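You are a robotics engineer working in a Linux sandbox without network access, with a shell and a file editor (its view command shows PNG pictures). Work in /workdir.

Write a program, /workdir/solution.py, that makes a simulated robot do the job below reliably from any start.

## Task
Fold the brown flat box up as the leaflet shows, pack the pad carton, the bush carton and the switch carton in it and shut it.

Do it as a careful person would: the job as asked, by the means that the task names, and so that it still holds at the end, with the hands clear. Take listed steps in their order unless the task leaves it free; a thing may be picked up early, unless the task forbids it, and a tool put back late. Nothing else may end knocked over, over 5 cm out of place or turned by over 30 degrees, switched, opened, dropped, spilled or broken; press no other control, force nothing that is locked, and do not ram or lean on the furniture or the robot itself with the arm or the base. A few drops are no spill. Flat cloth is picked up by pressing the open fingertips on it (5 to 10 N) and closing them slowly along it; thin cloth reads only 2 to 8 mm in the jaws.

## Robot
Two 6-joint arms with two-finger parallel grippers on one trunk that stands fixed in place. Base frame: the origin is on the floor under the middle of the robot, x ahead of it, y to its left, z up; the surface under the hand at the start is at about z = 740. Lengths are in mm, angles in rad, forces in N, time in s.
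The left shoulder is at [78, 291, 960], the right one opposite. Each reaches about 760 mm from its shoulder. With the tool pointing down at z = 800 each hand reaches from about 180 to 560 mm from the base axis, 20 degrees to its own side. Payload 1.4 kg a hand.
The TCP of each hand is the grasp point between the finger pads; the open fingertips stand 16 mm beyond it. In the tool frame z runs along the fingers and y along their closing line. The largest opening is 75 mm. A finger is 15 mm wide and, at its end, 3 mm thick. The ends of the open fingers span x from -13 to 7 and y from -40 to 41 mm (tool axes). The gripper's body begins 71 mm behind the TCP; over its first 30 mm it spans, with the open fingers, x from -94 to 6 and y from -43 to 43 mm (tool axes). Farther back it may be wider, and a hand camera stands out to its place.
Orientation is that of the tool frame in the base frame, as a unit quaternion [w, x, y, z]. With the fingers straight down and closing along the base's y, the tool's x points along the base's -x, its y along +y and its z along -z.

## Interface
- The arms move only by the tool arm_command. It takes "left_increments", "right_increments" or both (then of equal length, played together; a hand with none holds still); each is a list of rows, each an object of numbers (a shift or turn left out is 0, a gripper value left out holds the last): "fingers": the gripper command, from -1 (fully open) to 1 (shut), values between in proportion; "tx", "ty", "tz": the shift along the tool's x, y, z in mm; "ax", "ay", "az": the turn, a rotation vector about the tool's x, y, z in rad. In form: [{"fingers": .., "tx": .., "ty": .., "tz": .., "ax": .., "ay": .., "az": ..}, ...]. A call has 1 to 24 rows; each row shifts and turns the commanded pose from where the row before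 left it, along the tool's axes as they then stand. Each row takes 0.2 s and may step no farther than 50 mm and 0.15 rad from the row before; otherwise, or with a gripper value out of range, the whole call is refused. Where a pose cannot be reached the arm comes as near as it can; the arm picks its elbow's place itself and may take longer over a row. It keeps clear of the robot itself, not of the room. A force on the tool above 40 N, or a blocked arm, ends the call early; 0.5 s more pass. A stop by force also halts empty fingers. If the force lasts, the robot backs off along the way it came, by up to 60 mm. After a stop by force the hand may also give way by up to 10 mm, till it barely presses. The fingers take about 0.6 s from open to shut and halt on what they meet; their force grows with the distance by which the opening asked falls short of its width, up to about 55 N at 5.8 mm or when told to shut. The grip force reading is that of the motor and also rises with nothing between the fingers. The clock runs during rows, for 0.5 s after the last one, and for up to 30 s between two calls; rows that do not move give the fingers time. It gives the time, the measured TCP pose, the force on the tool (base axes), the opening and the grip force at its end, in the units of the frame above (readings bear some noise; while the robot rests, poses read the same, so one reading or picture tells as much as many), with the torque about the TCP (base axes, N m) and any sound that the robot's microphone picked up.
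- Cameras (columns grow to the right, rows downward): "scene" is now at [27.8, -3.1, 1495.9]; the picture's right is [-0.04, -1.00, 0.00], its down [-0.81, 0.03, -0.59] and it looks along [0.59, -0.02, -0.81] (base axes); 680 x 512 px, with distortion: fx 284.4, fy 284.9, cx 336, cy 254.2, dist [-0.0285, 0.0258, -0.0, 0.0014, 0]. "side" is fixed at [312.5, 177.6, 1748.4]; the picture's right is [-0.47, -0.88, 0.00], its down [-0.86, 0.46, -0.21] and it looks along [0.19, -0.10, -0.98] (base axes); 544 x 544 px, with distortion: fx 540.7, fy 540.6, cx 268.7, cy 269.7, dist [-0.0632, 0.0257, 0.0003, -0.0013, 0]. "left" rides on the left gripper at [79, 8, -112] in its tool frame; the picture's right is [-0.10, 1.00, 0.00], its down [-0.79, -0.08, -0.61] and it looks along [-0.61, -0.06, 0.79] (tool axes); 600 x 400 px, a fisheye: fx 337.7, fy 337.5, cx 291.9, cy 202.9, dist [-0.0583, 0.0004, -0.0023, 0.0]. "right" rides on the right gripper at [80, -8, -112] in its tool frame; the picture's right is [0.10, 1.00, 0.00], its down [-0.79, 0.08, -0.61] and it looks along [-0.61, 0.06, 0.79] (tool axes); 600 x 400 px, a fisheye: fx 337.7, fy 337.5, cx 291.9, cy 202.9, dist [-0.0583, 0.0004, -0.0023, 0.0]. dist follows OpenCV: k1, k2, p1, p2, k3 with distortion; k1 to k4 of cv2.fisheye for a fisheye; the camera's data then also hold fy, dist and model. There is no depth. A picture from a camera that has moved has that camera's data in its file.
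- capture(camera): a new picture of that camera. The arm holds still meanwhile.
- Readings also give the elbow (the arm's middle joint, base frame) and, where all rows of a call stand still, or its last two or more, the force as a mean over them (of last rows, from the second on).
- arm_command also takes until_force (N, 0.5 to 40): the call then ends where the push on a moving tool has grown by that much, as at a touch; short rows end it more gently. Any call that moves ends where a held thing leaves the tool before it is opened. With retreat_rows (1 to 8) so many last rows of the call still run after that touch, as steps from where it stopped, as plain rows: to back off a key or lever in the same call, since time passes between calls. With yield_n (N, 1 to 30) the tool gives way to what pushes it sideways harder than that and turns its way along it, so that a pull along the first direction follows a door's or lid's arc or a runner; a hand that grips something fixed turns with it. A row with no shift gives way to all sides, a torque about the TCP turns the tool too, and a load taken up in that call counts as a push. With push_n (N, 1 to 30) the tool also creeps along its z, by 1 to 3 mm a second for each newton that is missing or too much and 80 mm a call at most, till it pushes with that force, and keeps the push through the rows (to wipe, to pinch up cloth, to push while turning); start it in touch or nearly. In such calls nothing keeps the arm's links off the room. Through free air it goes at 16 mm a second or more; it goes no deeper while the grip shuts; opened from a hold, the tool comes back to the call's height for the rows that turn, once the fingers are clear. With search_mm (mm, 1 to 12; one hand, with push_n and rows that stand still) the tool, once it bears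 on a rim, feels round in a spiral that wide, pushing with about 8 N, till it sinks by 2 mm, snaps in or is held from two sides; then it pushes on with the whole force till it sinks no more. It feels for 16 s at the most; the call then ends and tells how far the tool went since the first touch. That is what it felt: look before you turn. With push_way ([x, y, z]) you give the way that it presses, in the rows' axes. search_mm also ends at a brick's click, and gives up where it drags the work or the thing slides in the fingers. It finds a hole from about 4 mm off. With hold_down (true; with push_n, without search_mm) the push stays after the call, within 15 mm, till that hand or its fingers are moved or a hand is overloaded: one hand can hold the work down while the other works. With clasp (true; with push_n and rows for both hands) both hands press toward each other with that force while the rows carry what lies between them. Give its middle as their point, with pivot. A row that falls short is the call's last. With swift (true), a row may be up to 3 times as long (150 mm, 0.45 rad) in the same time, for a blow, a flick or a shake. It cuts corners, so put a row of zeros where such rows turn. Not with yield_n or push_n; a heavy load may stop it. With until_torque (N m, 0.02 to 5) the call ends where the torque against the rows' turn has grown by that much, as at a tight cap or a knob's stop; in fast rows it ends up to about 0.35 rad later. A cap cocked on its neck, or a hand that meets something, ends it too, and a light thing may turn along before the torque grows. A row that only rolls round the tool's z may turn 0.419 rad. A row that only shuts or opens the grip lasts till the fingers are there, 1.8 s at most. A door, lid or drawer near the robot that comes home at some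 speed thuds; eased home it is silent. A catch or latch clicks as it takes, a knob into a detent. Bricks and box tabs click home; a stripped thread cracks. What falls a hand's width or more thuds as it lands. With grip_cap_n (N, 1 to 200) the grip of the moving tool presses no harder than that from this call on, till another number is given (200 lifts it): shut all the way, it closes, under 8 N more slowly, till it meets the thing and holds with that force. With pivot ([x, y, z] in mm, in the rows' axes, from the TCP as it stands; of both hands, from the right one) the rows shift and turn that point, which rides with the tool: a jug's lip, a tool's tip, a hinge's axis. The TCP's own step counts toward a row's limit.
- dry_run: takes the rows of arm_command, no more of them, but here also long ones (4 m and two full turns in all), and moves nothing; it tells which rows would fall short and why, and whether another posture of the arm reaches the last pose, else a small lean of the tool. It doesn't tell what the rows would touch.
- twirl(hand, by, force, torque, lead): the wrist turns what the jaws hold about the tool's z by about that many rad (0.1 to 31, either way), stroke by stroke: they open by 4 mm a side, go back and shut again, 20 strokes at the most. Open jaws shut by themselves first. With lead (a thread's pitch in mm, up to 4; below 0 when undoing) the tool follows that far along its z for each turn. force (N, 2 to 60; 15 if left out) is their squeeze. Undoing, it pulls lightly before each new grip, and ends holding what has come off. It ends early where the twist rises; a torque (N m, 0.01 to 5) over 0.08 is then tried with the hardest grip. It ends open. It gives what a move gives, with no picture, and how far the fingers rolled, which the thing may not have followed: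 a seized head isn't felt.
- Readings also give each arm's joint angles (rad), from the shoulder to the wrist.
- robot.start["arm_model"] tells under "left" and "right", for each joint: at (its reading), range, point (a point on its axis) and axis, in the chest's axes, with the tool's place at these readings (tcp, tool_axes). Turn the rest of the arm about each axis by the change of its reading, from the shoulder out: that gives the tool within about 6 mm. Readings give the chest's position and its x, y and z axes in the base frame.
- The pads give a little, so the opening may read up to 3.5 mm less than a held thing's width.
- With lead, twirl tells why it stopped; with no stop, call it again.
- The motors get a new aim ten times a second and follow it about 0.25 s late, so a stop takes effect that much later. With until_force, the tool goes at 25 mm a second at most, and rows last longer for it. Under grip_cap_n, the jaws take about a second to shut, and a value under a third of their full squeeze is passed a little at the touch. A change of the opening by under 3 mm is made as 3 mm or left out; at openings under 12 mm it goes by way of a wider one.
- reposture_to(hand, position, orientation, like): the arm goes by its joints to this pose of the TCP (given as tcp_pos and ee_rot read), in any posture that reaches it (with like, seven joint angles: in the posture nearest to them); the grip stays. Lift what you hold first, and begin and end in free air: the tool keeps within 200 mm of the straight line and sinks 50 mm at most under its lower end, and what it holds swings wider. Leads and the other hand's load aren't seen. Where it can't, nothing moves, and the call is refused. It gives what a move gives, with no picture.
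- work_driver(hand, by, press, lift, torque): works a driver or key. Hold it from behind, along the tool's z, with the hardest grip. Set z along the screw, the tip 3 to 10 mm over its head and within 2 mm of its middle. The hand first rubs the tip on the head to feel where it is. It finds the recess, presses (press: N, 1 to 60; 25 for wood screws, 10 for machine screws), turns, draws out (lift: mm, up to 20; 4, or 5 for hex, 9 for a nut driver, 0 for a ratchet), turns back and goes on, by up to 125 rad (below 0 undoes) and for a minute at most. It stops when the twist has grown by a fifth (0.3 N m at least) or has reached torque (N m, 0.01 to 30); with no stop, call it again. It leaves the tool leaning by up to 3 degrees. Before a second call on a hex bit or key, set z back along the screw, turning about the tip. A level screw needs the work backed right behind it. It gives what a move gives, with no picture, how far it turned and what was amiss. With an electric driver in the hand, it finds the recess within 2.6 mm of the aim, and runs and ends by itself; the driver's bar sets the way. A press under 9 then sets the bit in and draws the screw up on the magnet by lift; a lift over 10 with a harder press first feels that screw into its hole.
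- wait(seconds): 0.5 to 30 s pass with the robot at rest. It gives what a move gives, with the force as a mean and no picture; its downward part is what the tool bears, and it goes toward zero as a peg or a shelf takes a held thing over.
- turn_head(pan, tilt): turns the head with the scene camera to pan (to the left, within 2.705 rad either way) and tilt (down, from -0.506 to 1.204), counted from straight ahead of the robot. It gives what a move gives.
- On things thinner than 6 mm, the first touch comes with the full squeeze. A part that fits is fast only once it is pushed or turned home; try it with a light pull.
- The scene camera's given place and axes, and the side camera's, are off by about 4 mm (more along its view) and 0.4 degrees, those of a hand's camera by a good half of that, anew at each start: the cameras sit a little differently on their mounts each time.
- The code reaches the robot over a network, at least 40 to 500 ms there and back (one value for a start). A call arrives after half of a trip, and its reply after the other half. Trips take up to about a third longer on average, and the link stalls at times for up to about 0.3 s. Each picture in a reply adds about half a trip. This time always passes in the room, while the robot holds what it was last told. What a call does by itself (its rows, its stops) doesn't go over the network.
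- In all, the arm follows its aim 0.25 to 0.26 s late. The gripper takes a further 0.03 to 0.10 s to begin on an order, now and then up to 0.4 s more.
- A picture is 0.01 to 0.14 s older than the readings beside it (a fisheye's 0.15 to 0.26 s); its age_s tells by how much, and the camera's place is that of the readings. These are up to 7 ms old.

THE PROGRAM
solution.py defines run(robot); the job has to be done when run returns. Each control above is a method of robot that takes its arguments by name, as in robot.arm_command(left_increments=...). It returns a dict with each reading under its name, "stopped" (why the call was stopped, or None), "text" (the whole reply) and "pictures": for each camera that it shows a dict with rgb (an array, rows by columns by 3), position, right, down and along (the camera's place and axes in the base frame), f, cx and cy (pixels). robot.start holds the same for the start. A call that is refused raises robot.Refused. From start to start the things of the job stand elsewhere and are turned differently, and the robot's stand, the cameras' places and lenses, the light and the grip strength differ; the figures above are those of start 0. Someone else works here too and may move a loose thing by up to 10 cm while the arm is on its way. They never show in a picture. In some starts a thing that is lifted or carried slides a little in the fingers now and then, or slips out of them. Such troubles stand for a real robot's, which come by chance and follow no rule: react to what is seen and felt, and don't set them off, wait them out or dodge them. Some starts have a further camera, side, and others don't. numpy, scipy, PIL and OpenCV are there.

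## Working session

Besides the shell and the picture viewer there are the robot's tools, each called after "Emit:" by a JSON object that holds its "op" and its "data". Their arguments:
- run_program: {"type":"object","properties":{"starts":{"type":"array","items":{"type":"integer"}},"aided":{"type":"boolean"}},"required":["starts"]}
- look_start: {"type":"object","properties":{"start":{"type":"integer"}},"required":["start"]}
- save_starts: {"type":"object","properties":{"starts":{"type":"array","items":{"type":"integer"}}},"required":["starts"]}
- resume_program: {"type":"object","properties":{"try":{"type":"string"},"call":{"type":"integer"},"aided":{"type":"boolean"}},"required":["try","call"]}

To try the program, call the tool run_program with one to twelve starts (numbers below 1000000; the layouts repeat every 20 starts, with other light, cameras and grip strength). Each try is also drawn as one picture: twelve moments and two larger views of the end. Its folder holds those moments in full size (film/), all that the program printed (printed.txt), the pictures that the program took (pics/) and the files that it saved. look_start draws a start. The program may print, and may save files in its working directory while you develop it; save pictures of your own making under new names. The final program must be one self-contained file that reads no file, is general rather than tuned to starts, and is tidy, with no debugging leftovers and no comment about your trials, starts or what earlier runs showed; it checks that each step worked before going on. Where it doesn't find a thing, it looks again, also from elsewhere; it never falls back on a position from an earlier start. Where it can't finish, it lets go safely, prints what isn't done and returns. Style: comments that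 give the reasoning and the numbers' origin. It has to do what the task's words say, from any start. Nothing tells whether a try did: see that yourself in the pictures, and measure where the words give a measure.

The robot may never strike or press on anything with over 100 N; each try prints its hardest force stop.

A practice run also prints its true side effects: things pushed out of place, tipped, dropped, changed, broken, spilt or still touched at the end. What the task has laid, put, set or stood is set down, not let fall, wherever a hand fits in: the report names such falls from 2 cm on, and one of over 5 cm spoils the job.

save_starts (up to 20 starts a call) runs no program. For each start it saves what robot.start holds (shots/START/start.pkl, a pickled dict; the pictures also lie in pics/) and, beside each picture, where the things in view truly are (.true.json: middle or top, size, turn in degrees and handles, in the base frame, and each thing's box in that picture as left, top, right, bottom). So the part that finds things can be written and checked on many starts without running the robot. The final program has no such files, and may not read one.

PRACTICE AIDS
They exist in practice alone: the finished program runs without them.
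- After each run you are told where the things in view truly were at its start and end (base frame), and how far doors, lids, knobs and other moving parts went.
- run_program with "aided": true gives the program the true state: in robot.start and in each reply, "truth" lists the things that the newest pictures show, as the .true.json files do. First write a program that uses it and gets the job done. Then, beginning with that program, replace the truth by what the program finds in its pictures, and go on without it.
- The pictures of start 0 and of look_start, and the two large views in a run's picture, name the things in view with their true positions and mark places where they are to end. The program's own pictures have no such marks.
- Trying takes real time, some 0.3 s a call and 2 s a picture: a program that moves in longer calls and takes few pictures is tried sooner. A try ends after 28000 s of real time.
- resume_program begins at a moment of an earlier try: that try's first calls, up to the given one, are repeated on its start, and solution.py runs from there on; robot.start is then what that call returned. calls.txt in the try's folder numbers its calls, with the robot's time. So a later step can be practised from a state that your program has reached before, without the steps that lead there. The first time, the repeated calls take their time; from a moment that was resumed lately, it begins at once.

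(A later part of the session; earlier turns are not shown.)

```bash
cd /workdir && ls -la . src dev && wc -l src/* dev/*.py
```

```text
.:
total 48
drwxr-xr-x  8 agent agent 4096 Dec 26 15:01 .
drwxr-xr-x 22 root  root  4096 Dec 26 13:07 ..
drwxr-xr-x  2 agent agent 4096 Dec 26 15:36 dev
-rw-r--r--  1 agent agent    0 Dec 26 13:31 log.txt
drwxr-xr-x  2 agent agent 4096 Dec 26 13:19 pics
drwxr-xr-x 32 agent agent 4096 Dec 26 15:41 runs
drwxr-xr-x 22 agent agent 4096 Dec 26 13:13 shots
-rw-r--r--  1 agent agent   40 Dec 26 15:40 solution.py
drwxr-xr-x  2 agent agent 4096 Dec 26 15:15 src
drwxr-xr-x  3 agent agent 4096 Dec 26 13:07 start0
-rw-r--r--  1 agent agent  472 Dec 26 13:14 tab.py
-rw-r--r--  1 agent agent  727 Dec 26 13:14 tab2.py

dev:
total 220
drwxr-xr-x 2 agent agent  4096 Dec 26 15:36 .
drwxr-xr-x 8 agent agent  4096 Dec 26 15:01 ..
-rw-r--r-- 1 agent agent  1596 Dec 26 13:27 base.py
-rw-r--r-- 1 agent agent  4189 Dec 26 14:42 bot.py
-rw-r--r-- 1 agent agent  3036 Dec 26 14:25 bot2.py
-rw-r--r-- 1 agent agent 16396 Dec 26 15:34 bound.pkl
-rw-r--r-- 1 agent agent   645 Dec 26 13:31 cal4.pkl
-rw-r--r-- 1 agent agent  1906 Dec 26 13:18 camlib.py
-rw-r--r-- 1 agent agent   478 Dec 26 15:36 chk.sh
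-rw-r--r-- 1 agent agent   889 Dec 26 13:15 e1.py
-rw-r--r-- 1 agent agent  2800 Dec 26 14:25 e10.py
-rw-r--r-- 1 agent agent  1801 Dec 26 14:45 e11.py
-rw-r--r-- 1 agent agent   980 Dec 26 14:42 e12.py
-rw-r--r-- 1 agent agent  1190 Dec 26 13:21 e2.py
-rw-r--r-- 1 agent agent   765 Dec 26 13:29 e3.py
-rw-r--r-- 1 agent agent  1378 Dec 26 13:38 e4.py
-rw-r--r-- 1 agent agent  1085 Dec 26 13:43 e5.py
-rw-r--r-- 1 agent agent  1410 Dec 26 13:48 e6.py
-rw-r--r-- 1 agent agent  1234 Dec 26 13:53 e7.py
-rw-r--r-- 1 agent agent  1549 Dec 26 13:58 e8.py
-rw-r--r-- 1 agent agent  2021 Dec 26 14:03 e9.py
-rw-r--r-- 1 agent agent  1730 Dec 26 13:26 errm.py
-rw-r--r-- 1 agent agent  2784 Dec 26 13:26 errm2.py
-rw-r--r-- 1 agent agent   157 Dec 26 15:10 fake.py
-rw-r--r-- 1 agent agent  4375 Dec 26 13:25 fit0.py
-rw-r--r-- 1 agent agent  5497 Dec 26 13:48 geo.py
-rw-r--r-- 1 agent agent  2018 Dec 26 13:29 grip.py
-rw-r--r-- 1 agent agent  3005 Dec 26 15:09 h.py
-rw-r--r-- 1 agent agent  1500 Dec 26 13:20 kin.py
-rw-r--r-- 1 agent agent  1641 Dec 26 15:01 lib.py
-rw-r--r-- 1 agent agent   209 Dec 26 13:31 mkcal.py
-rw-r--r-- 1 agent agent   521 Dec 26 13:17 mont.py
-rw-r--r-- 1 agent agent  5675 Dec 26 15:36 o.py
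-rw-r--r-- 1 agent agent   379 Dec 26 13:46 off.py
-rw-r--r-- 1 agent agent   904 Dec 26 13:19 ortho.py
-rw-r--r-- 1 agent agent  1153 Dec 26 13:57 plot.py
-rw-r--r-- 1 agent agent   741 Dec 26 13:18 rect.py
-rw-r--r-- 1 agent agent  4179 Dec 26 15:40 s1.py
-rw-r--r-- 1 agent agent   575 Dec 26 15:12 sh.py
-rw-r--r-- 1 agent agent  1457 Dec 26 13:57 stiff.py
-rw-r--r-- 1 agent agent   755 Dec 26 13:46 t.py
-rw-r--r-- 1 agent agent  1166 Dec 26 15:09 x1.py
-rw-r--r-- 1 agent agent  1024 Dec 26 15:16 x2.py
-rw-r--r-- 1 agent agent  1949 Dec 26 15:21 x3.py
-rw-r--r-- 1 agent agent  2293 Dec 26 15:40 x4.py
-rw-r--r-- 1 agent agent  2035 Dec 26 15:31 x5.py

src:
total 52
drwxr-xr-x 2 agent agent 4096 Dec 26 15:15 .
drwxr-xr-x 8 agent agent 4096 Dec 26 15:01 ..
-rw-r--r-- 1 agent agent 1045 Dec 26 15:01 a_head.py
-rw-r--r-- 1 agent agent 3418 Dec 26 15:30 b_camera.py
-rw-r--r-- 1 agent agent 8067 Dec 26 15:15 c_box.py
-rw-r--r-- 1 agent agent 5028 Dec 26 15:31 d_belief.py
-rw-r--r-- 1 agent agent 9733 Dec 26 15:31 e_arm.py
-rw-r--r-- 1 agent agent 1854 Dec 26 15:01 f_find.py
-rw-r--r-- 1 agent agent 2576 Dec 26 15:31 g_cell.py
    48 src/a_head.py
    66 src/b_camera.py
   165 src/c_box.py
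   102 src/d_belief.py
   190 src/e_arm.py
    38 src/f_find.py
    66 src/g_cell.py
    37 dev/base.py
    78 dev/bot.py
    51 dev/bot2.py
    40 dev/camlib.py
    18 dev/e1.py
    45 dev/e10.py
    28 dev/e11.py
    13 dev/e12.py
    25 dev/e2.py
    16 dev/e3.py
    25 dev/e4.py
    23 dev/e5.py
    25 dev/e6.py
    19 dev/e7.py
    26 dev/e8.py
    36 dev/e9.py
    28 dev/errm.py
    43 dev/errm2.py
     3 dev/fake.py
    77 dev/fit0.py
    84 dev/geo.py
    29 dev/grip.py
    49 dev/h.py
    30 dev/kin.py
    28 dev/lib.py
     2 dev/mkcal.py
    11 dev/mont.py
    86 dev/o.py
     6 dev/off.py
    19 dev/ortho.py
    15 dev/plot.py
    13 dev/rect.py
    63 dev/s1.py
     7 dev/sh.py
    22 dev/stiff.py
    12 dev/t.py
    17 dev/x1.py
    16 dev/x2.py
    30 dev/x3.py
    32 dev/x4.py
    26 dev/x5.py
  1928 total
```

```bash
cd /workdir && cat src/a_head* src/b_camera* src/c_box*
```

```text
"""Folds the flat service kit box, packs the three cartons and shuts the lid."""
from dataclasses import dataclass

import cv2
import numpy as np
from scipy.ndimage import map_coordinates
from scipy.spatial.transform import Rotation

DEG = np.pi / 180
UP = np.array([0.0, 0.0, 1.0])
ZERO = np.zeros(3)
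TABLE = 740.0  # height of the bench top, from the task; the arms' calibration takes up the rest


class Trouble(Exception):
    """A step went wrong in a way that looking again and retrying may mend."""


def vec(*values):
    return np.array(values, float)


def unit(v):
    return v / np.linalg.norm(v)


def rot(v):
    """The rotation matrix of a rotation vector."""
    return cv2.Rodrigues(np.asarray(v, float))[0]


def rotvec(matrix):
    return Rotation.from_matrix(matrix).as_rotvec()


def skew(v):
    return np.array([[0, -v[2], v[1]], [v[2], 0, -v[0]], [-v[1], v[0], 0]])


def nearest_rotation(matrix):
    u, _, v = np.linalg.svd(matrix)
    return u @ v


def wrap(angle):
    return (angle + np.pi) % (2 * np.pi) - np.pi


# ---------------------------------------------------------------- pictures

class Picture:
    """One picture with its lens and its camera's place."""

    def __init__(self, data):
        self.rgb = np.asarray(data["rgb"])
        self.position = vec(*data["position"])
        self.axes = nearest_rotation(np.array([data["right"], data["down"], data["along"]], float).T)
        self.focal = vec(data["f"], data.get("fy", data["f"]))
        self.centre = vec(data["cx"], data["cy"])
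        self.dist = vec(*data.get("dist", [0] * 5))
        self.fisheye = data.get("model") == "fisheye"
        colour = cv2.GaussianBlur(self.rgb.astype("f4"), (0, 0), 0.8)
        self.light = colour.mean(-1)
        # Red minus blue over the sum: about 0.17 higher on card than on the bench, in light or shade.
        self.brown = (colour[..., 0] - colour[..., 2]) / (colour.sum(-1) + 10)
        # The black hands hide things. Dark lines under 5 px are only the card's own cut edges.
        dark = (self.light < 0.45 * np.percentile(self.light, 85)).astype("u1")
        dark = cv2.morphologyEx(dark, cv2.MORPH_OPEN, np.ones((5, 5)))
        self.hidden = cv2.dilate(dark, np.ones((7, 7)))

    def project(self, points):
        x, y, z = np.moveaxis((points - self.position) @ self.axes, -1, 0)
        k = self.dist
        if self.fisheye:
            r = np.hypot(x, y) + 1e-9
            t = np.minimum(np.arctan2(r, z), 1.5)
            gain = t * np.polyval([k[3], k[2], k[1], k[0], 1], t * t) / r
            u, v = x * gain, y * gain
        else:
            z = np.maximum(z, 0.4 * np.hypot(x, y) + 1e-9)
            x, y = x / z, y / z
            r2 = x * x + y * y
            gain = np.polyval([k[4], k[1], k[0], 1], r2)
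            u = x * gain + 2 * k[2] * x * y + k[3] * (r2 + 2 * x * x)
            v = y * gain + 2 * k[3] * x * y + k[2] * (r2 + 2 * y * y)
        return np.stack([u, v], -1) * self.focal + self.centre

    @staticmethod
    def sample(image, pixels, outside=np.nan, order=1):
        return map_coordinates(image, [pixels[..., 1], pixels[..., 0]], order=order, cval=outside)

    def shows(self, pixels):
        return self.sample(self.hidden, pixels, 1, 0) == 0

    def from_above(self, corner, shape, step, height):
        """The picture laid onto a level plane: row i, column j is corner + step * (i, j)."""
        i, j = np.indices(shape)
        points = np.stack([corner[0] + step * i, corner[1] + step * j, np.full(shape, height)], -1)
        pixels = self.project(points).astype("f4")
        return cv2.remap(self.rgb, pixels, None, cv2.INTER_LINEAR).astype("f4")



    def finger_end(self, near):
        """The pixel of a black finger's end, which points up in its hand's pictures, or None."""
        corner = np.round(near).astype(int) - 18
        patch = self.light[corner[1]:corner[1] + 40, corner[0]:corner[0] + 37]
        patch = cv2.resize(patch, None, fx=4, fy=4, interpolation=cv2.INTER_CUBIC)
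        finger, behind = np.percentile(patch[-20:], 10), np.median(patch[:40])
        _, labels = cv2.connectedComponents((patch < (finger + behind) / 2).astype("u1"))
        rows, columns = np.nonzero(labels == labels[-1, patch[-1].argmin()])
        if behind < 1.6 * finger or rows.min() < 4 or np.ptp(columns[rows < rows.min() + 16]) > 48:
            return None
        return corner + (vec(columns[rows < rows.min() + 8].mean(), rows.min()) - 1.5) / 4
# ---------------------------------------------------------------- the box

def both_halves(half):
    return half + [(-x, y) for x, y in half[::-1]]


def box_panels():
    """name: (parent, a point on the crease, the crease's axis, outline, all as the blank lies flat).

    Box axes: origin under the middle of the base, y toward the lid, z up. The sizes are the
    blank's, measured in rectified pictures. A positive turn about the axis folds a panel inward.
    """
    panels = {
        "base": (None, None, None, both_halves([(101.5, -71.5), (101.5, 71.5)])),
        "front": ("base", (0, -71.5), (-1, 0), both_halves([(101.5, -122.5), (101.5, -71.5)])),
        "top": ("front", (0, -122.5), (-1, 0), both_halves([(99, -129.8), (99, -122.5)])),
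        "inner": ("top", (0, -129.8), (-1, 0), both_halves([(95, -177.5), (98.5, -129.8)])),
        "back": ("base", (0, 71.5), (1, 0), both_halves([(100.5, 71.5), (100.5, 122.5)])),
        "lid": ("back", (0, 122.5), (1, 0), both_halves([(97, 122.5), (97, 255.5)])),
        "flap": ("lid", (0, 255.5), (1, 0), both_halves([(92, 255.5), (80, 298)])),
    }
    side = np.array([(101.5, -68), (152.4, -68), (152.4, 68), (101.5, 68)])
    ear = np.array([(103.5, 68), (150.5, 68), (150.5, 109), (140, 127), (103.5, 127)])
    wing = np.array([(97, 129), (107, 132), (116, 139), (126, 151), (140, 177), (140, 232), (97, 249)])
    for sx in (1, -1):
        panels["side", sx] = ("base", (101.5 * sx, 0), (0, -sx), side * (sx, 1))
        panels["wing", sx] = ("lid", (97 * sx, 0), (0, -sx), wing * (sx, 1))
        for sy in (1, -1):
            panels["ear", sx, sy] = (("side", sx), (0, 68 * sy), (sy, 0), ear * (sx, sy))
    return panels


CARD = 3.0
PANELS = box_panels()
NAMES = list(PANELS)
CREASES = NAMES[1:]
TABS = [np.array([(38, -177.5), (42, -180), (70, -180), (74, -177.5)]) * (sx, 1) for sx in (1, -1)]


def lineage(name):
    return [] if name == "base" else [name] + lineage(PANELS[name][0])


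def anticlockwise(outline):
    outline = np.array(outline, float)
    return outline if cv2.contourArea(outline.astype("f4"), True) > 0 else outline[::-1]


OUTLINES = [(name, anticlockwise(PANELS[name][3])) for name in NAMES]
OUTLINES += [("inner", anticlockwise(tab)) for tab in TABS]


def edge_samples(step=4.0):
    """Points along all outlines, with the way along the edge, the way out and the panel's number."""
    rows = []
    for name, outline in OUTLINES:
        for a, b in zip(outline, np.roll(outline, -1, 0)):
            length = np.linalg.norm(b - a)
            along = (b - a) / length
            for s in np.linspace(3, length - 3, int(length / step)) if length > 9 else []:
                rows.append([*(a + s * along), 0, *along, 0, along[1], -along[0], 0, NAMES.index(name)])
    rows = np.array(rows)
    return rows[:, :3], rows[:, 3:6], rows[:, 6:9], rows[:, 9].astype(int)


EDGE_AT, EDGE_ALONG, EDGE_OUT, EDGE_PANEL = edge_samples()
MOVED_BY = np.array([[crease in lineage(name) for crease in CREASES] for name in NAMES])


class Shape:
    """The box at one place, with one set of crease angles."""

    def __init__(self, values):
        self.origin = vec(values[0], values[1], TABLE)
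        self.axes = rot(UP * values[2])
        self.frames = {"base": (self.origin + UP * CARD / 2, self.axes)}
        self.hinges = []
        for name, angle in zip(CREASES, values[3:]):
            parent, point, axis, _ = PANELS[name]
            shift, axes = self.frames[parent]
            point, axis = vec(*point, 0), vec(*axis, 0)
            turn = rot(axis * angle)
            self.frames[name] = (shift + axes @ (point - turn @ point), axes @ turn)
            self.hinges.append((shift + axes @ point, axes @ axis))

    def edges(self):
        """The edge samples in the room: place on the card's middle plane, along, out, face normal."""
        shift = np.array([self.frames[name][0] for name in NAMES])[EDGE_PANEL]
        axes = np.array([self.frames[name][1] for name in NAMES])[EDGE_PANEL]
        at, along, out = (np.einsum("nij,nj->ni", axes, v) for v in (EDGE_AT, EDGE_ALONG, EDGE_OUT))
        return shift + at, along, out, axes[:, :, 2]

    def covers(self, eye, points, margin=0.0):
        """For each point, the share of the way from the eye at which card is first met (or inf)."""
        first = np.full(len(points), np.inf)
        for name, outline in OUTLINES:
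            shift, axes = self.frames[name]
            start, ways = (eye - shift) @ axes, (points - eye) @ axes
            sides = np.roll(outline, -1, 0) - outline
            normals = np.c_[sides[:, 1], -sides[:, 0]] / np.linalg.norm(sides, axis=1)[:, None]
            limits = np.r_[(normals * outline).sum(1) + margin, CARD / 2 + margin, CARD / 2 + margin]
            normals = np.vstack([np.c_[normals, np.zeros(len(normals))], UP, -UP])
            rate = ways @ normals.T + 1e-12
            share = (limits - normals @ start) / rate
            enter = np.where(rate < 0, share, 0).max(1)
            leave = np.where(rate > 0, share, np.inf).min(1)
            first = np.where(enter < leave, np.minimum(first, enter), first)
        return first

    def motion(self, points, panels, gradient):
        """How gradient . point changes with the box's place and its crease angles."""
        columns = [gradient[:, 0], gradient[:, 1], np.cross(points - self.origin, gradient)[:, 2]]
        for k, (point, axis) in enumerate(self.hinges):
            columns.append(np.cross(points - point, gradient) @ axis * MOVED_BY[panels, k])
        return np.stack(columns, 1)


def image_normals(picture, points, along):
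    pixels = picture.project(points)
    tangent = picture.project(points + along) - pixels
    length = np.linalg.norm(tangent, axis=1, keepdims=True) + 1e-9
    return pixels, tangent[:, ::-1] * (1, -1) / length


def pixel_gradient(picture, points, normals):
    """Pixels across the edge for each millimetre that its point moves."""
    pixels = picture.project(points)
    return np.stack([((picture.project(points + e) - pixels) * normals).sum(1) for e in np.eye(3)], 1)


def silhouette(shape, picture):
    """The edge samples where card should stand against something else, and the way out there."""
    at, along, out, face = shape.edges()
    across = np.cross(along, at - picture.position)
    across /= np.linalg.norm(across, axis=1, keepdims=True) + 1e-9
    found = []
    for sign in (1, -1):
        way = sign * across
        # Of the cut edge's two rims, the one farther out in the picture makes the outline.
        rim = at + face * np.sign((face * way).sum(1))[:, None] * CARD / 2
        clear = (out * way).sum(1) > -0.15
        for gap in (0.8, 4.0):
            clear[clear] = np.isinf(shape.covers(picture.position, (rim + gap * way)[clear]))
        found.append((rim[clear], along[clear], way[clear], EDGE_PANEL[clear]))
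    rim, along, way, panels = (np.concatenate(part) for part in zip(*found))
    pixels, normals = image_normals(picture, rim, along)
    normals *= np.sign(((picture.project(rim + way) - pixels) * normals).sum(1))[:, None]
    return rim, panels, pixels, normals


def find_edges(picture, pixels, normals, reach):
    """Searches across each expected edge for the step from card to bench. Gives found, offset."""
    offsets = np.arange(-reach.max() - 3, reach.max() + 3.1, 0.5)
    line = pixels[:, None] + normals[:, None] * offsets[None, :, None]
    brown = np.where(picture.shows(line), picture.sample(picture.brown, line), np.nan)
    step = np.nan_to_num(brown[:, :-6] - brown[:, 6:], nan=-1)
    offsets = offsets[3:-3]
    nearness = np.abs(offsets) / reach[:, None]
    best = np.where(nearness < 1, step * (1 - 0.3 * nearness), -1).argmax(1).clip(1, len(offsets) - 2)
    before, peak, after = (step[np.arange(len(best)), best + k] for k in (-1, 0, 1))
    found = (peak > 0.04) & (before > 0) & (after > 0) & (peak >= np.maximum(before, after))
    fine = 0.25 * (before - after) / np.minimum(before - 2 * peak + after, -1e-6)
    return found, offsets[best] + fine.clip(-0.5, 0.5)
```

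```bash
cd /workdir && cat src/d_belief* src/e_arm* src/f_find* src/g_cell*
```

```text
# ---------------------------------------------------------------- what is known

# The spread of each arm's errors before it has seen anything (the task gives some millimetres and
# 2 to 6 degrees in all): joint zeros, camera mount, sag per N m, the arm's foot, joint gains.
ARM_SPREAD = np.r_[[0.04] * 6, [3.5] * 3, [0.005] * 3, [0.02] * 4, [10] * 3, [0.05] * 3, [0.03] * 6]
HEAD_SPREAD = vec(5, 5, 8, 0.01, 0.01, 0.01)
# What these errors leave unexplained from one picture to the next (play in the gears).
PLAY = vec(0.8, 0.8, 0.8, 0.004, 0.004, 0.004)
BOX = slice(0, 3 + len(CREASES))
HEAD = slice(BOX.stop, BOX.stop + 6)
ARMS = {"left": slice(HEAD.stop, HEAD.stop + len(ARM_SPREAD))}
ARMS["right"] = slice(ARMS["left"].stop, ARMS["left"].stop + len(ARM_SPREAD))


class Belief:
    """A Kalman filter over the box's place and creases and the errors of the head and the arms.

    The box is the one gauge that all cameras see, so each picture of it both finds the box and
    tells where the hand that took it truly is.
    """

    def __init__(self):
        spread = np.r_[10, 10, 0.05, [0.003] * len(CREASES), HEAD_SPREAD, ARM_SPREAD, ARM_SPREAD]
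        self.mean = np.zeros(len(spread))
        self.cov = np.diag(spread ** 2)

    def shape(self):
        return Shape(self.mean[BOX])

    def angle(self, crease):
        return self.mean[3 + CREASES.index(crease)] / DEG

    def expect(self, crease, angle, spread):
        """After a fold: the crease should now stand at this angle, give or take spread (degrees)."""
        k = 3 + CREASES.index(crease)
        self.cov[k, :] = self.cov[:, k] = 0
        self.mean[k], self.cov[k, k] = angle * DEG, (spread * DEG) ** 2

    def shaken(self, shift, turn):
        """The box may have slid by about so many millimetres and degrees."""
        self.cov[:3, :3] += np.diag(vec(shift, shift, turn * DEG) ** 2)

    def measure(self, block, jacobian, values, spread):
        """Takes in that jacobian times a block of the state gives these values."""
        gain = self.cov[:, block] @ jacobian.T
        gain = gain @ np.linalg.inv(jacobian @ gain[block] + np.eye(len(values)) * spread ** 2)
        self.mean = self.mean + gain @ (values - jacobian @ self.mean[block])
        self.cov = self.cov - gain @ jacobian @ self.cov[block]

    def observe(self, picture, block, errors, pivot):
        """Fits the box's outline in a picture and corrects the picture's camera.

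        errors maps the state's block to the camera's shift and turn about pivot. Gives the
        number of outline samples that fit, and of those that should have been seen.
        """
        size = len(self.mean)
        to_camera = np.c_[np.zeros((6, size)), np.eye(6)]
        to_camera[:, block] = errors
        prior = np.r_[self.mean, np.zeros(6)]
        cov = np.diag(np.r_[np.zeros(size), PLAY ** 2])
        cov[:size, :size] = self.cov
        information = np.linalg.inv(cov)
        position, axes = picture.position, picture.axes

        def place_camera(state):
            error = to_camera @ state
            picture.position = pivot + error[:3] + rot(error[3:]) @ (position - pivot)
            picture.axes = rot(error[3:]) @ axes
            return pivot + error[:3]

        state, posterior = prior, information
        for limit in (45, 30, 18, 10, 6, 4, 3):
            centre, shape = place_camera(state), Shape(state[BOX])
            points, panels, pixels, normals = silhouette(shape, picture)
            gradient = pixel_gradient(picture, points, normals)
            jacobian = -np.c_[gradient, np.cross(points - centre, gradient)] @ to_camera
            jacobian[:, BOX] = shape.motion(points, panels, gradient)
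            seen = picture.shows(pixels) & picture.shows(pixels + 3 * normals)
            if seen.sum() < 10:
                break
            doubt = np.sqrt(((jacobian @ cov) * jacobian).sum(1))
            reach = np.minimum(3 * doubt + 3, limit)
            found, offset = find_edges(picture, pixels, normals, reach)
            jacobian, offset, width = jacobian[found], offset[found], np.maximum(reach[found] / 4, 1)
            change = np.zeros(len(state))
            for _ in range(4):
                # Neighbouring samples share their errors, so each counts as if 1.5 px or more off.
                weight = (1 + ((offset - jacobian @ change) / width) ** 2) ** -2 / (1.5 * width) ** 2
                posterior = information + jacobian.T @ (jacobian * weight[:, None])
                pull = jacobian.T @ (weight * offset) + information @ (prior - state)
                change = np.linalg.solve(posterior, pull)
            state = state + change
        else:
            good = int((np.abs(offset - jacobian @ change) < 1.2).sum())
            if good >= max(15, 0.4 * seen.sum()):
                place_camera(state)
                self.mean, self.cov = state[:size], np.linalg.inv(posterior)[:size, :size]
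                return good, int(seen.sum())
        place_camera(prior)
        return 0, int(seen.sum())


# ---------------------------------------------------------------- the arms

JOINTS = [0, 1, 3, 4, 5, 6]  # the third of the seven readings is not a joint of this arm
# From the force read against the lag behind the command: each joint's stiffness (N m a rad), and
# the lag that its friction leaves (rad).
STIFFNESS = vec(70, 75, 75, 10, 10, 10)
FRICTION_LAG = vec(4, 9, 9, 9, 5, 7) / 1000
MID_POSTURE = vec(0.7, 0.6, 1.6, 0.9, 1.57, 0)
TIP = vec(0, 0, 15)  # the end of the shut fingers, in the tool's axes
FINGER_ENDS = np.array([(6.4, 39, 14.6), (6.4, -39, 14.6)])  # the open ends as the camera sees them
ROW_TIME = 0.2


@dataclass
class Step:
    """Bring the tool's point to at, with these axes, this opening and this force on the work."""
    at: np.ndarray
    axes: np.ndarray
    point: np.ndarray = None
    opening: float = None
    force: np.ndarray = None
    speed: float = 150.0


class Arm:
    """One arm: its kinematics, its true place, and the rows that take it along a path."""

    def __init__(self, start, name, belief):
        self.name, self.belief = name, belief
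        self.side = 1 if name == "left" else -1
        model = start["arm_model"][name]
        chest, axes = vec(*start["chest position"]), np.array(start["chest axes"]).T
        self.zero, self.limits = np.array(model["at"])[JOINTS], np.array(model["range"])[JOINTS]
        self.points = np.array(model["point"])[JOINTS] @ axes.T + chest
        self.joint_axes = np.array([unit(axes @ model["axis"][j]) for j in JOINTS])
        self.tool = axes @ model["tcp"] + chest, nearest_rotation(axes @ np.array(model["tool_axes"]).T)
        self.foot = self.points[0]
        self.read(start)
        self.restart()

    def read(self, reply):
        self.joints = np.array(reply[self.name + "_joint angles"])[JOINTS]
        w, x, y, z = reply[self.name + "_ee_rot"]
        self.reading = vec(*reply[self.name + "_tcp_pos"]), Rotation.from_quat([x, y, z, w]).as_matrix()
        self.opening = reply[self.name + "_opening"]
        self.felt = vec(*reply[self.name + "_ft_force"])

    def restart(self):
        """At the start and after a stop, the commanded pose is the measured one."""
        self.command, self.commanded_joints = self.reading, self.joints
        self.goal_joints = self.joints
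        self.force, self.lead, self.heading = ZERO, np.zeros(6), np.zeros(6)

    def chain(self, joints):
        """The tool's place and axes, a point on each joint's axis, and the tool's Jacobian."""
        turn, shift, points, axes = np.eye(3), ZERO, [], []
        for point, axis, angle in zip(self.points, self.joint_axes, joints - self.zero):
            points.append(turn @ point + shift)
            axes.append(turn @ axis)
            local = rot(axis * angle)
            shift, turn = shift + turn @ (point - local @ point), turn @ local
        at, points, axes = turn @ self.tool[0] + shift, np.array(points), np.array(axes)
        return at, turn @ self.tool[1], points, np.vstack([np.cross(axes, at - points).T, axes.T])

    def solve(self, at, axes, joints=None):
        """Joints for a pose, and how far they stay from their limits (below 0: out of reach)."""
        if joints is None:
            bearing = np.arctan2(at[1] - self.foot[1], at[0] - self.foot[0])
            joints = np.r_[bearing * self.joint_axes[0, 2], MID_POSTURE[1:]]
        scale = vec(1, 1, 1, 200, 200, 200)
        for _ in range(60):
            now, now_axes, _, jacobian = self.chain(joints)
            error = np.r_[at - now, cv2.Rodrigues(axes @ now_axes.T)[0].ravel()] * scale
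            if np.abs(error).max() < 0.02:
                return joints, min((joints - self.limits[:, 0]).min(), (self.limits[:, 1] - joints).min())
            jacobian = jacobian * scale[:, None]
            change = np.linalg.solve(jacobian.T @ jacobian + 25 * np.eye(6), jacobian.T @ error)
            joints = joints + change * min(1, 0.4 / np.abs(change).max())
        return joints, -1.0

    def errors(self, joints, camera=False):
        """How the tool (or its camera) is shifted and turned by each error of ARM_SPREAD."""
        at, axes, points, jacobian = self.chain(joints)
        # Rough link masses (kg) are enough: the fitted sag of each joint scales its torque.
        loads = [(2, (points[1] + points[2]) / 2, 1.5), (3, (points[2] + points[3]) / 2, 1.0),
                 (4, points[4], 0.5), (5, points[5], 0.4), (6, at + axes @ (-35, 0, -100), 0.7)]
        torque = np.zeros(6)
        for count, centre, mass in loads:
            moments = np.cross(centre - points[:count], -UP * 9.81 * mass / 1000)
            torque[:count] += (moments * jacobian[3:, :count].T).sum(1)
        foot = np.eye(6)
        foot[:3, 3:] = -skew(at - self.foot)
        return np.hstack([jacobian, np.kron(np.eye(2), axes) * camera, (jacobian * torque)[:, 1:5],
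                          foot, jacobian * (joints - MID_POSTURE)])

    def error(self, joints):
        return self.errors(joints) @ self.belief.mean[ARMS[self.name]]

    def see_fingers(self, picture):
        """The open fingers' ends in the hand's own picture show how its camera sits on its mount."""
        at, axes = self.reading
        ends = at + FINGER_ENDS @ axes.T
        expected = picture.project(ends)
        found = [picture.finger_end(pixel) for pixel in expected]
        if self.opening > 74 and all(pixel is not None for pixel in found):
            points = ends.repeat(2, 0)
            gradient = pixel_gradient(picture, points, np.tile(np.eye(2), (2, 1)))
            mount = self.errors(self.joints, camera=True) - self.errors(self.joints)
            jacobian = -np.c_[gradient, np.cross(points - at, gradient)] @ mount
            self.belief.measure(ARMS[self.name], jacobian, (found - expected).ravel(), 1.0)

    def pose(self):
        """Where the tool truly is."""
        error = self.error(self.joints)
        return self.reading[0] + error[:3], rot(error[3:]) @ self.reading[1]

    def goal(self):
        """Where the tool should truly be by now."""
        (at, axes), error = self.chain(self.goal_joints)[:2], self.error(self.goal_joints)
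        return at + error[:3], rot(error[3:]) @ axes

    def where(self, point=TIP):
        at, axes = self.pose()
        return at + axes @ point

    def joints_for(self, at, axes):
        """The joint readings at which the tool truly has this pose."""
        error = self.error(self.solve(at, axes, self.goal_joints)[0])
        joints, margin = self.solve(at - error[:3], rot(-error[3:]) @ axes, self.goal_joints)
        if margin < 0.01:
            raise Trouble(f"the {self.name} arm cannot reach {at.round()}")
        return joints

    def rows_to(self, joints, opening):
        """Rows that take the command to these joints, within a row's 50 mm and 0.15 rad."""
        at, axes = self.chain(joints)[:2]
        count = 1 + int(max(np.linalg.norm(at - self.command[0]) / 47,
                            np.linalg.norm(rotvec(self.command[1].T @ axes)) / 0.14))
        rows = []
        for between in np.linspace(self.commanded_joints, joints, count + 1)[1:]:
            at, axes = self.chain(between)[:2]
            move = np.r_[self.command[1].T @ (at - self.command[0]), rotvec(self.command[1].T @ axes)]
            rows.append(dict(zip(("tx", "ty", "tz", "ax", "ay", "az"), move.tolist())))
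            if opening is not None:
                rows[-1]["fingers"] = float(np.clip(1 - opening / 37.5, -1, 1))
            self.command = at, axes
        self.commanded_joints = joints
        return rows

    def plan(self, step):
        """Rows for one step. The command leads the path by what force and friction will bend."""
        point = TIP if step.point is None else step.point
        force = ZERO if step.force is None else step.force
        start, start_axes = self.goal()
        start, start_force = start + start_axes @ point, self.force
        turn = rotvec(start_axes.T @ step.axes)
        stride = step.speed * ROW_TIME
        count = max(1, np.linalg.norm(step.at - start) / stride, np.linalg.norm(turn) / 0.1,
                    np.linalg.norm(force - start_force) / max(2, stride / 4))
        rows = []
        for share in np.linspace(0, 1, int(np.ceil(count - 0.05)) + 1)[1:]:
            axes = start_axes @ rot(turn * share)
            joints = self.joints_for(start + (step.at - start) * share - axes @ point, axes)
            self.force = start_force + (force - start_force) * share
            wrench = np.r_[self.force, np.cross(axes @ point, self.force)] / 1000
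            lead = self.chain(joints)[3].T @ wrench / STIFFNESS
            # Friction opposes a joint's motion, or the growing load on one that stands still.
            loading = np.where(np.abs(lead) > np.abs(self.lead), lead - self.lead, 0)
            moving = joints - self.goal_joints
            drive = np.where(np.abs(moving) > 0.002, moving, moving + loading)
            self.heading = np.clip(self.heading + drive / 0.002, -1, 1)
            self.goal_joints, self.lead = joints, lead
            rows += self.rows_to(joints + lead + FRICTION_LAG * self.heading, step.opening)
        return rows


def hand_axes(along, camera):
    """Tool axes with the fingers pointing along one vector and the camera on the side of another."""
    z = unit(along)
    x = unit(camera - z * (z @ camera))
    return np.array([x, np.cross(z, x), z]).T


def easy_axes(arm, at, tilt=0.0, roll=0.0):
    """The hand tilted away from its arm's foot, and rolled so that its camera goes outward."""
    away = unit((at - arm.foot) * (1, 1, 0))
    camera = rot(-UP * arm.side * roll * DEG) @ -away
    return rot(np.cross(away, UP) * tilt * DEG) @ hand_axes(-UP, camera)


# ---------------------------------------------------------------- finding things on the bench

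MAP_CORNER, MAP_STEP, MAP_SHAPE = (-40.0, -760.0), 4.0, (230, 380)


def bench_colour(view):
    """The bench fills most of the view from above, and is its brightest wide grey."""
    middle = view[60:150, 70:310].reshape(-1, 3)
    light = middle.mean(1)
    brown = (middle[:, 0] - middle[:, 2]) / (middle.sum(1) + 10)
    bright = light > 0.7 * np.percentile(light, 90)
    return np.median(middle[bright & (brown < np.percentile(brown[bright], 15) + 0.04)], 0)


def find_blank(picture):
    """The flat blank's place and turn in the head's picture, and the share of it that matches."""
    view = picture.from_above(MAP_CORNER, MAP_SHAPE, MAP_STEP, TABLE + CARD)
    view /= bench_colour(view)
    light = view.mean(-1)
    brown = (view[..., 0] - view[..., 2]) / (view.sum(-1) + 0.05)
    card = (brown > 0.08) & (brown < 0.3) & (light > 0.55)
    evidence = card.astype("f4") - ((brown < 0.05) & (light > 0.7))
    evidence = np.pad(evidence, 80)
    best = (-np.inf, None)
    for yaw in np.arange(0, 360, 3) * DEG:
        mask = np.zeros((161, 161), "u1")
        for _, outline in OUTLINES:
            corners = outline @ rot(UP * yaw)[:2, :2].T / MAP_STEP + 80
            cv2.fillConvexPoly(mask, (corners[:, ::-1] * 16).round().astype("i4"), 1, shift=4)
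        # Card counts for the place inside the outline, and against it in a band around.
        template = 2.0 * mask - cv2.dilate(mask, np.ones((9, 9)))
        score = cv2.matchTemplate(evidence, template.astype("f4"), cv2.TM_CCORR) / np.abs(template).sum()
        i, j = np.unravel_index(score.argmax(), score.shape)
        if score[i, j] > best[0]:
            best = (score[i, j], vec(MAP_CORNER[0] + MAP_STEP * i, MAP_CORNER[1] + MAP_STEP * j, yaw))
    return best[1], best[0]




# ---------------------------------------------------------------- the robot as a whole

class Cell:
    """The robot's controls, with both arms and the belief kept up to date."""

    def __init__(self, robot):
        self.robot, self.belief = robot, Belief()
        self.left, self.right = (Arm(robot.start, name, self.belief) for name in ("left", "right"))
        self.arms = (self.left, self.right)
        self.heard = ""

    def other(self, arm):
        return self.right if arm is self.left else self.left

    def read(self, reply):
        for arm in self.arms:
            arm.read(reply)
        self.heard += reply["text"]

    def move(self, paths, **options):
        """Takes each arm along its steps, two arms step for step together."""
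        before = [dict(vars(arm)) for arm in paths]
        rows = {arm: [] for arm in paths}
        try:
            for steps in zip(*paths.values()):
                for arm, step in zip(paths, steps):
                    rows[arm] += arm.plan(step)
                length = max(map(len, rows.values()))
                for some in rows.values():
                    some += [{}] * (length - len(some))
        except Trouble:
            for arm, state in zip(paths, before):
                vars(arm).update(state)
            raise
        for first in range(0, length, 24):
            chunk = {arm.name + "_increments": rows[arm][first:first + 24] for arm in paths}
            reply = self.robot.arm_command(**chunk, **options)
            self.read(reply)
            if reply["stopped"]:
                for arm in self.arms:
                    arm.restart()
                raise Trouble(reply["stopped"])
            if "out of reach" in reply["text"]:
                raise Trouble(reply["text"])

    def go(self, arm, *steps, **options):
        self.move({arm: steps}, **options)

    def pause(self, seconds=0.5):
        self.read(self.robot.wait(seconds=seconds))

    def picture(self, camera):
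        return Picture(self.robot.capture(camera=camera)["pictures"][camera])

    def look(self, arm=None):
        """A picture from the head or a hand, fitted to the box. Gives it, corrected, and the fit."""
        if arm is None:
            picture = self.picture("scene")
            view = HEAD, np.kron(np.eye(2), picture.axes), picture.position
        else:
            picture = self.picture(arm.name)
            arm.see_fingers(picture)
            view = ARMS[arm.name], arm.errors(arm.joints, camera=True), arm.reading[0]
        return picture, self.belief.observe(picture, *view)
```

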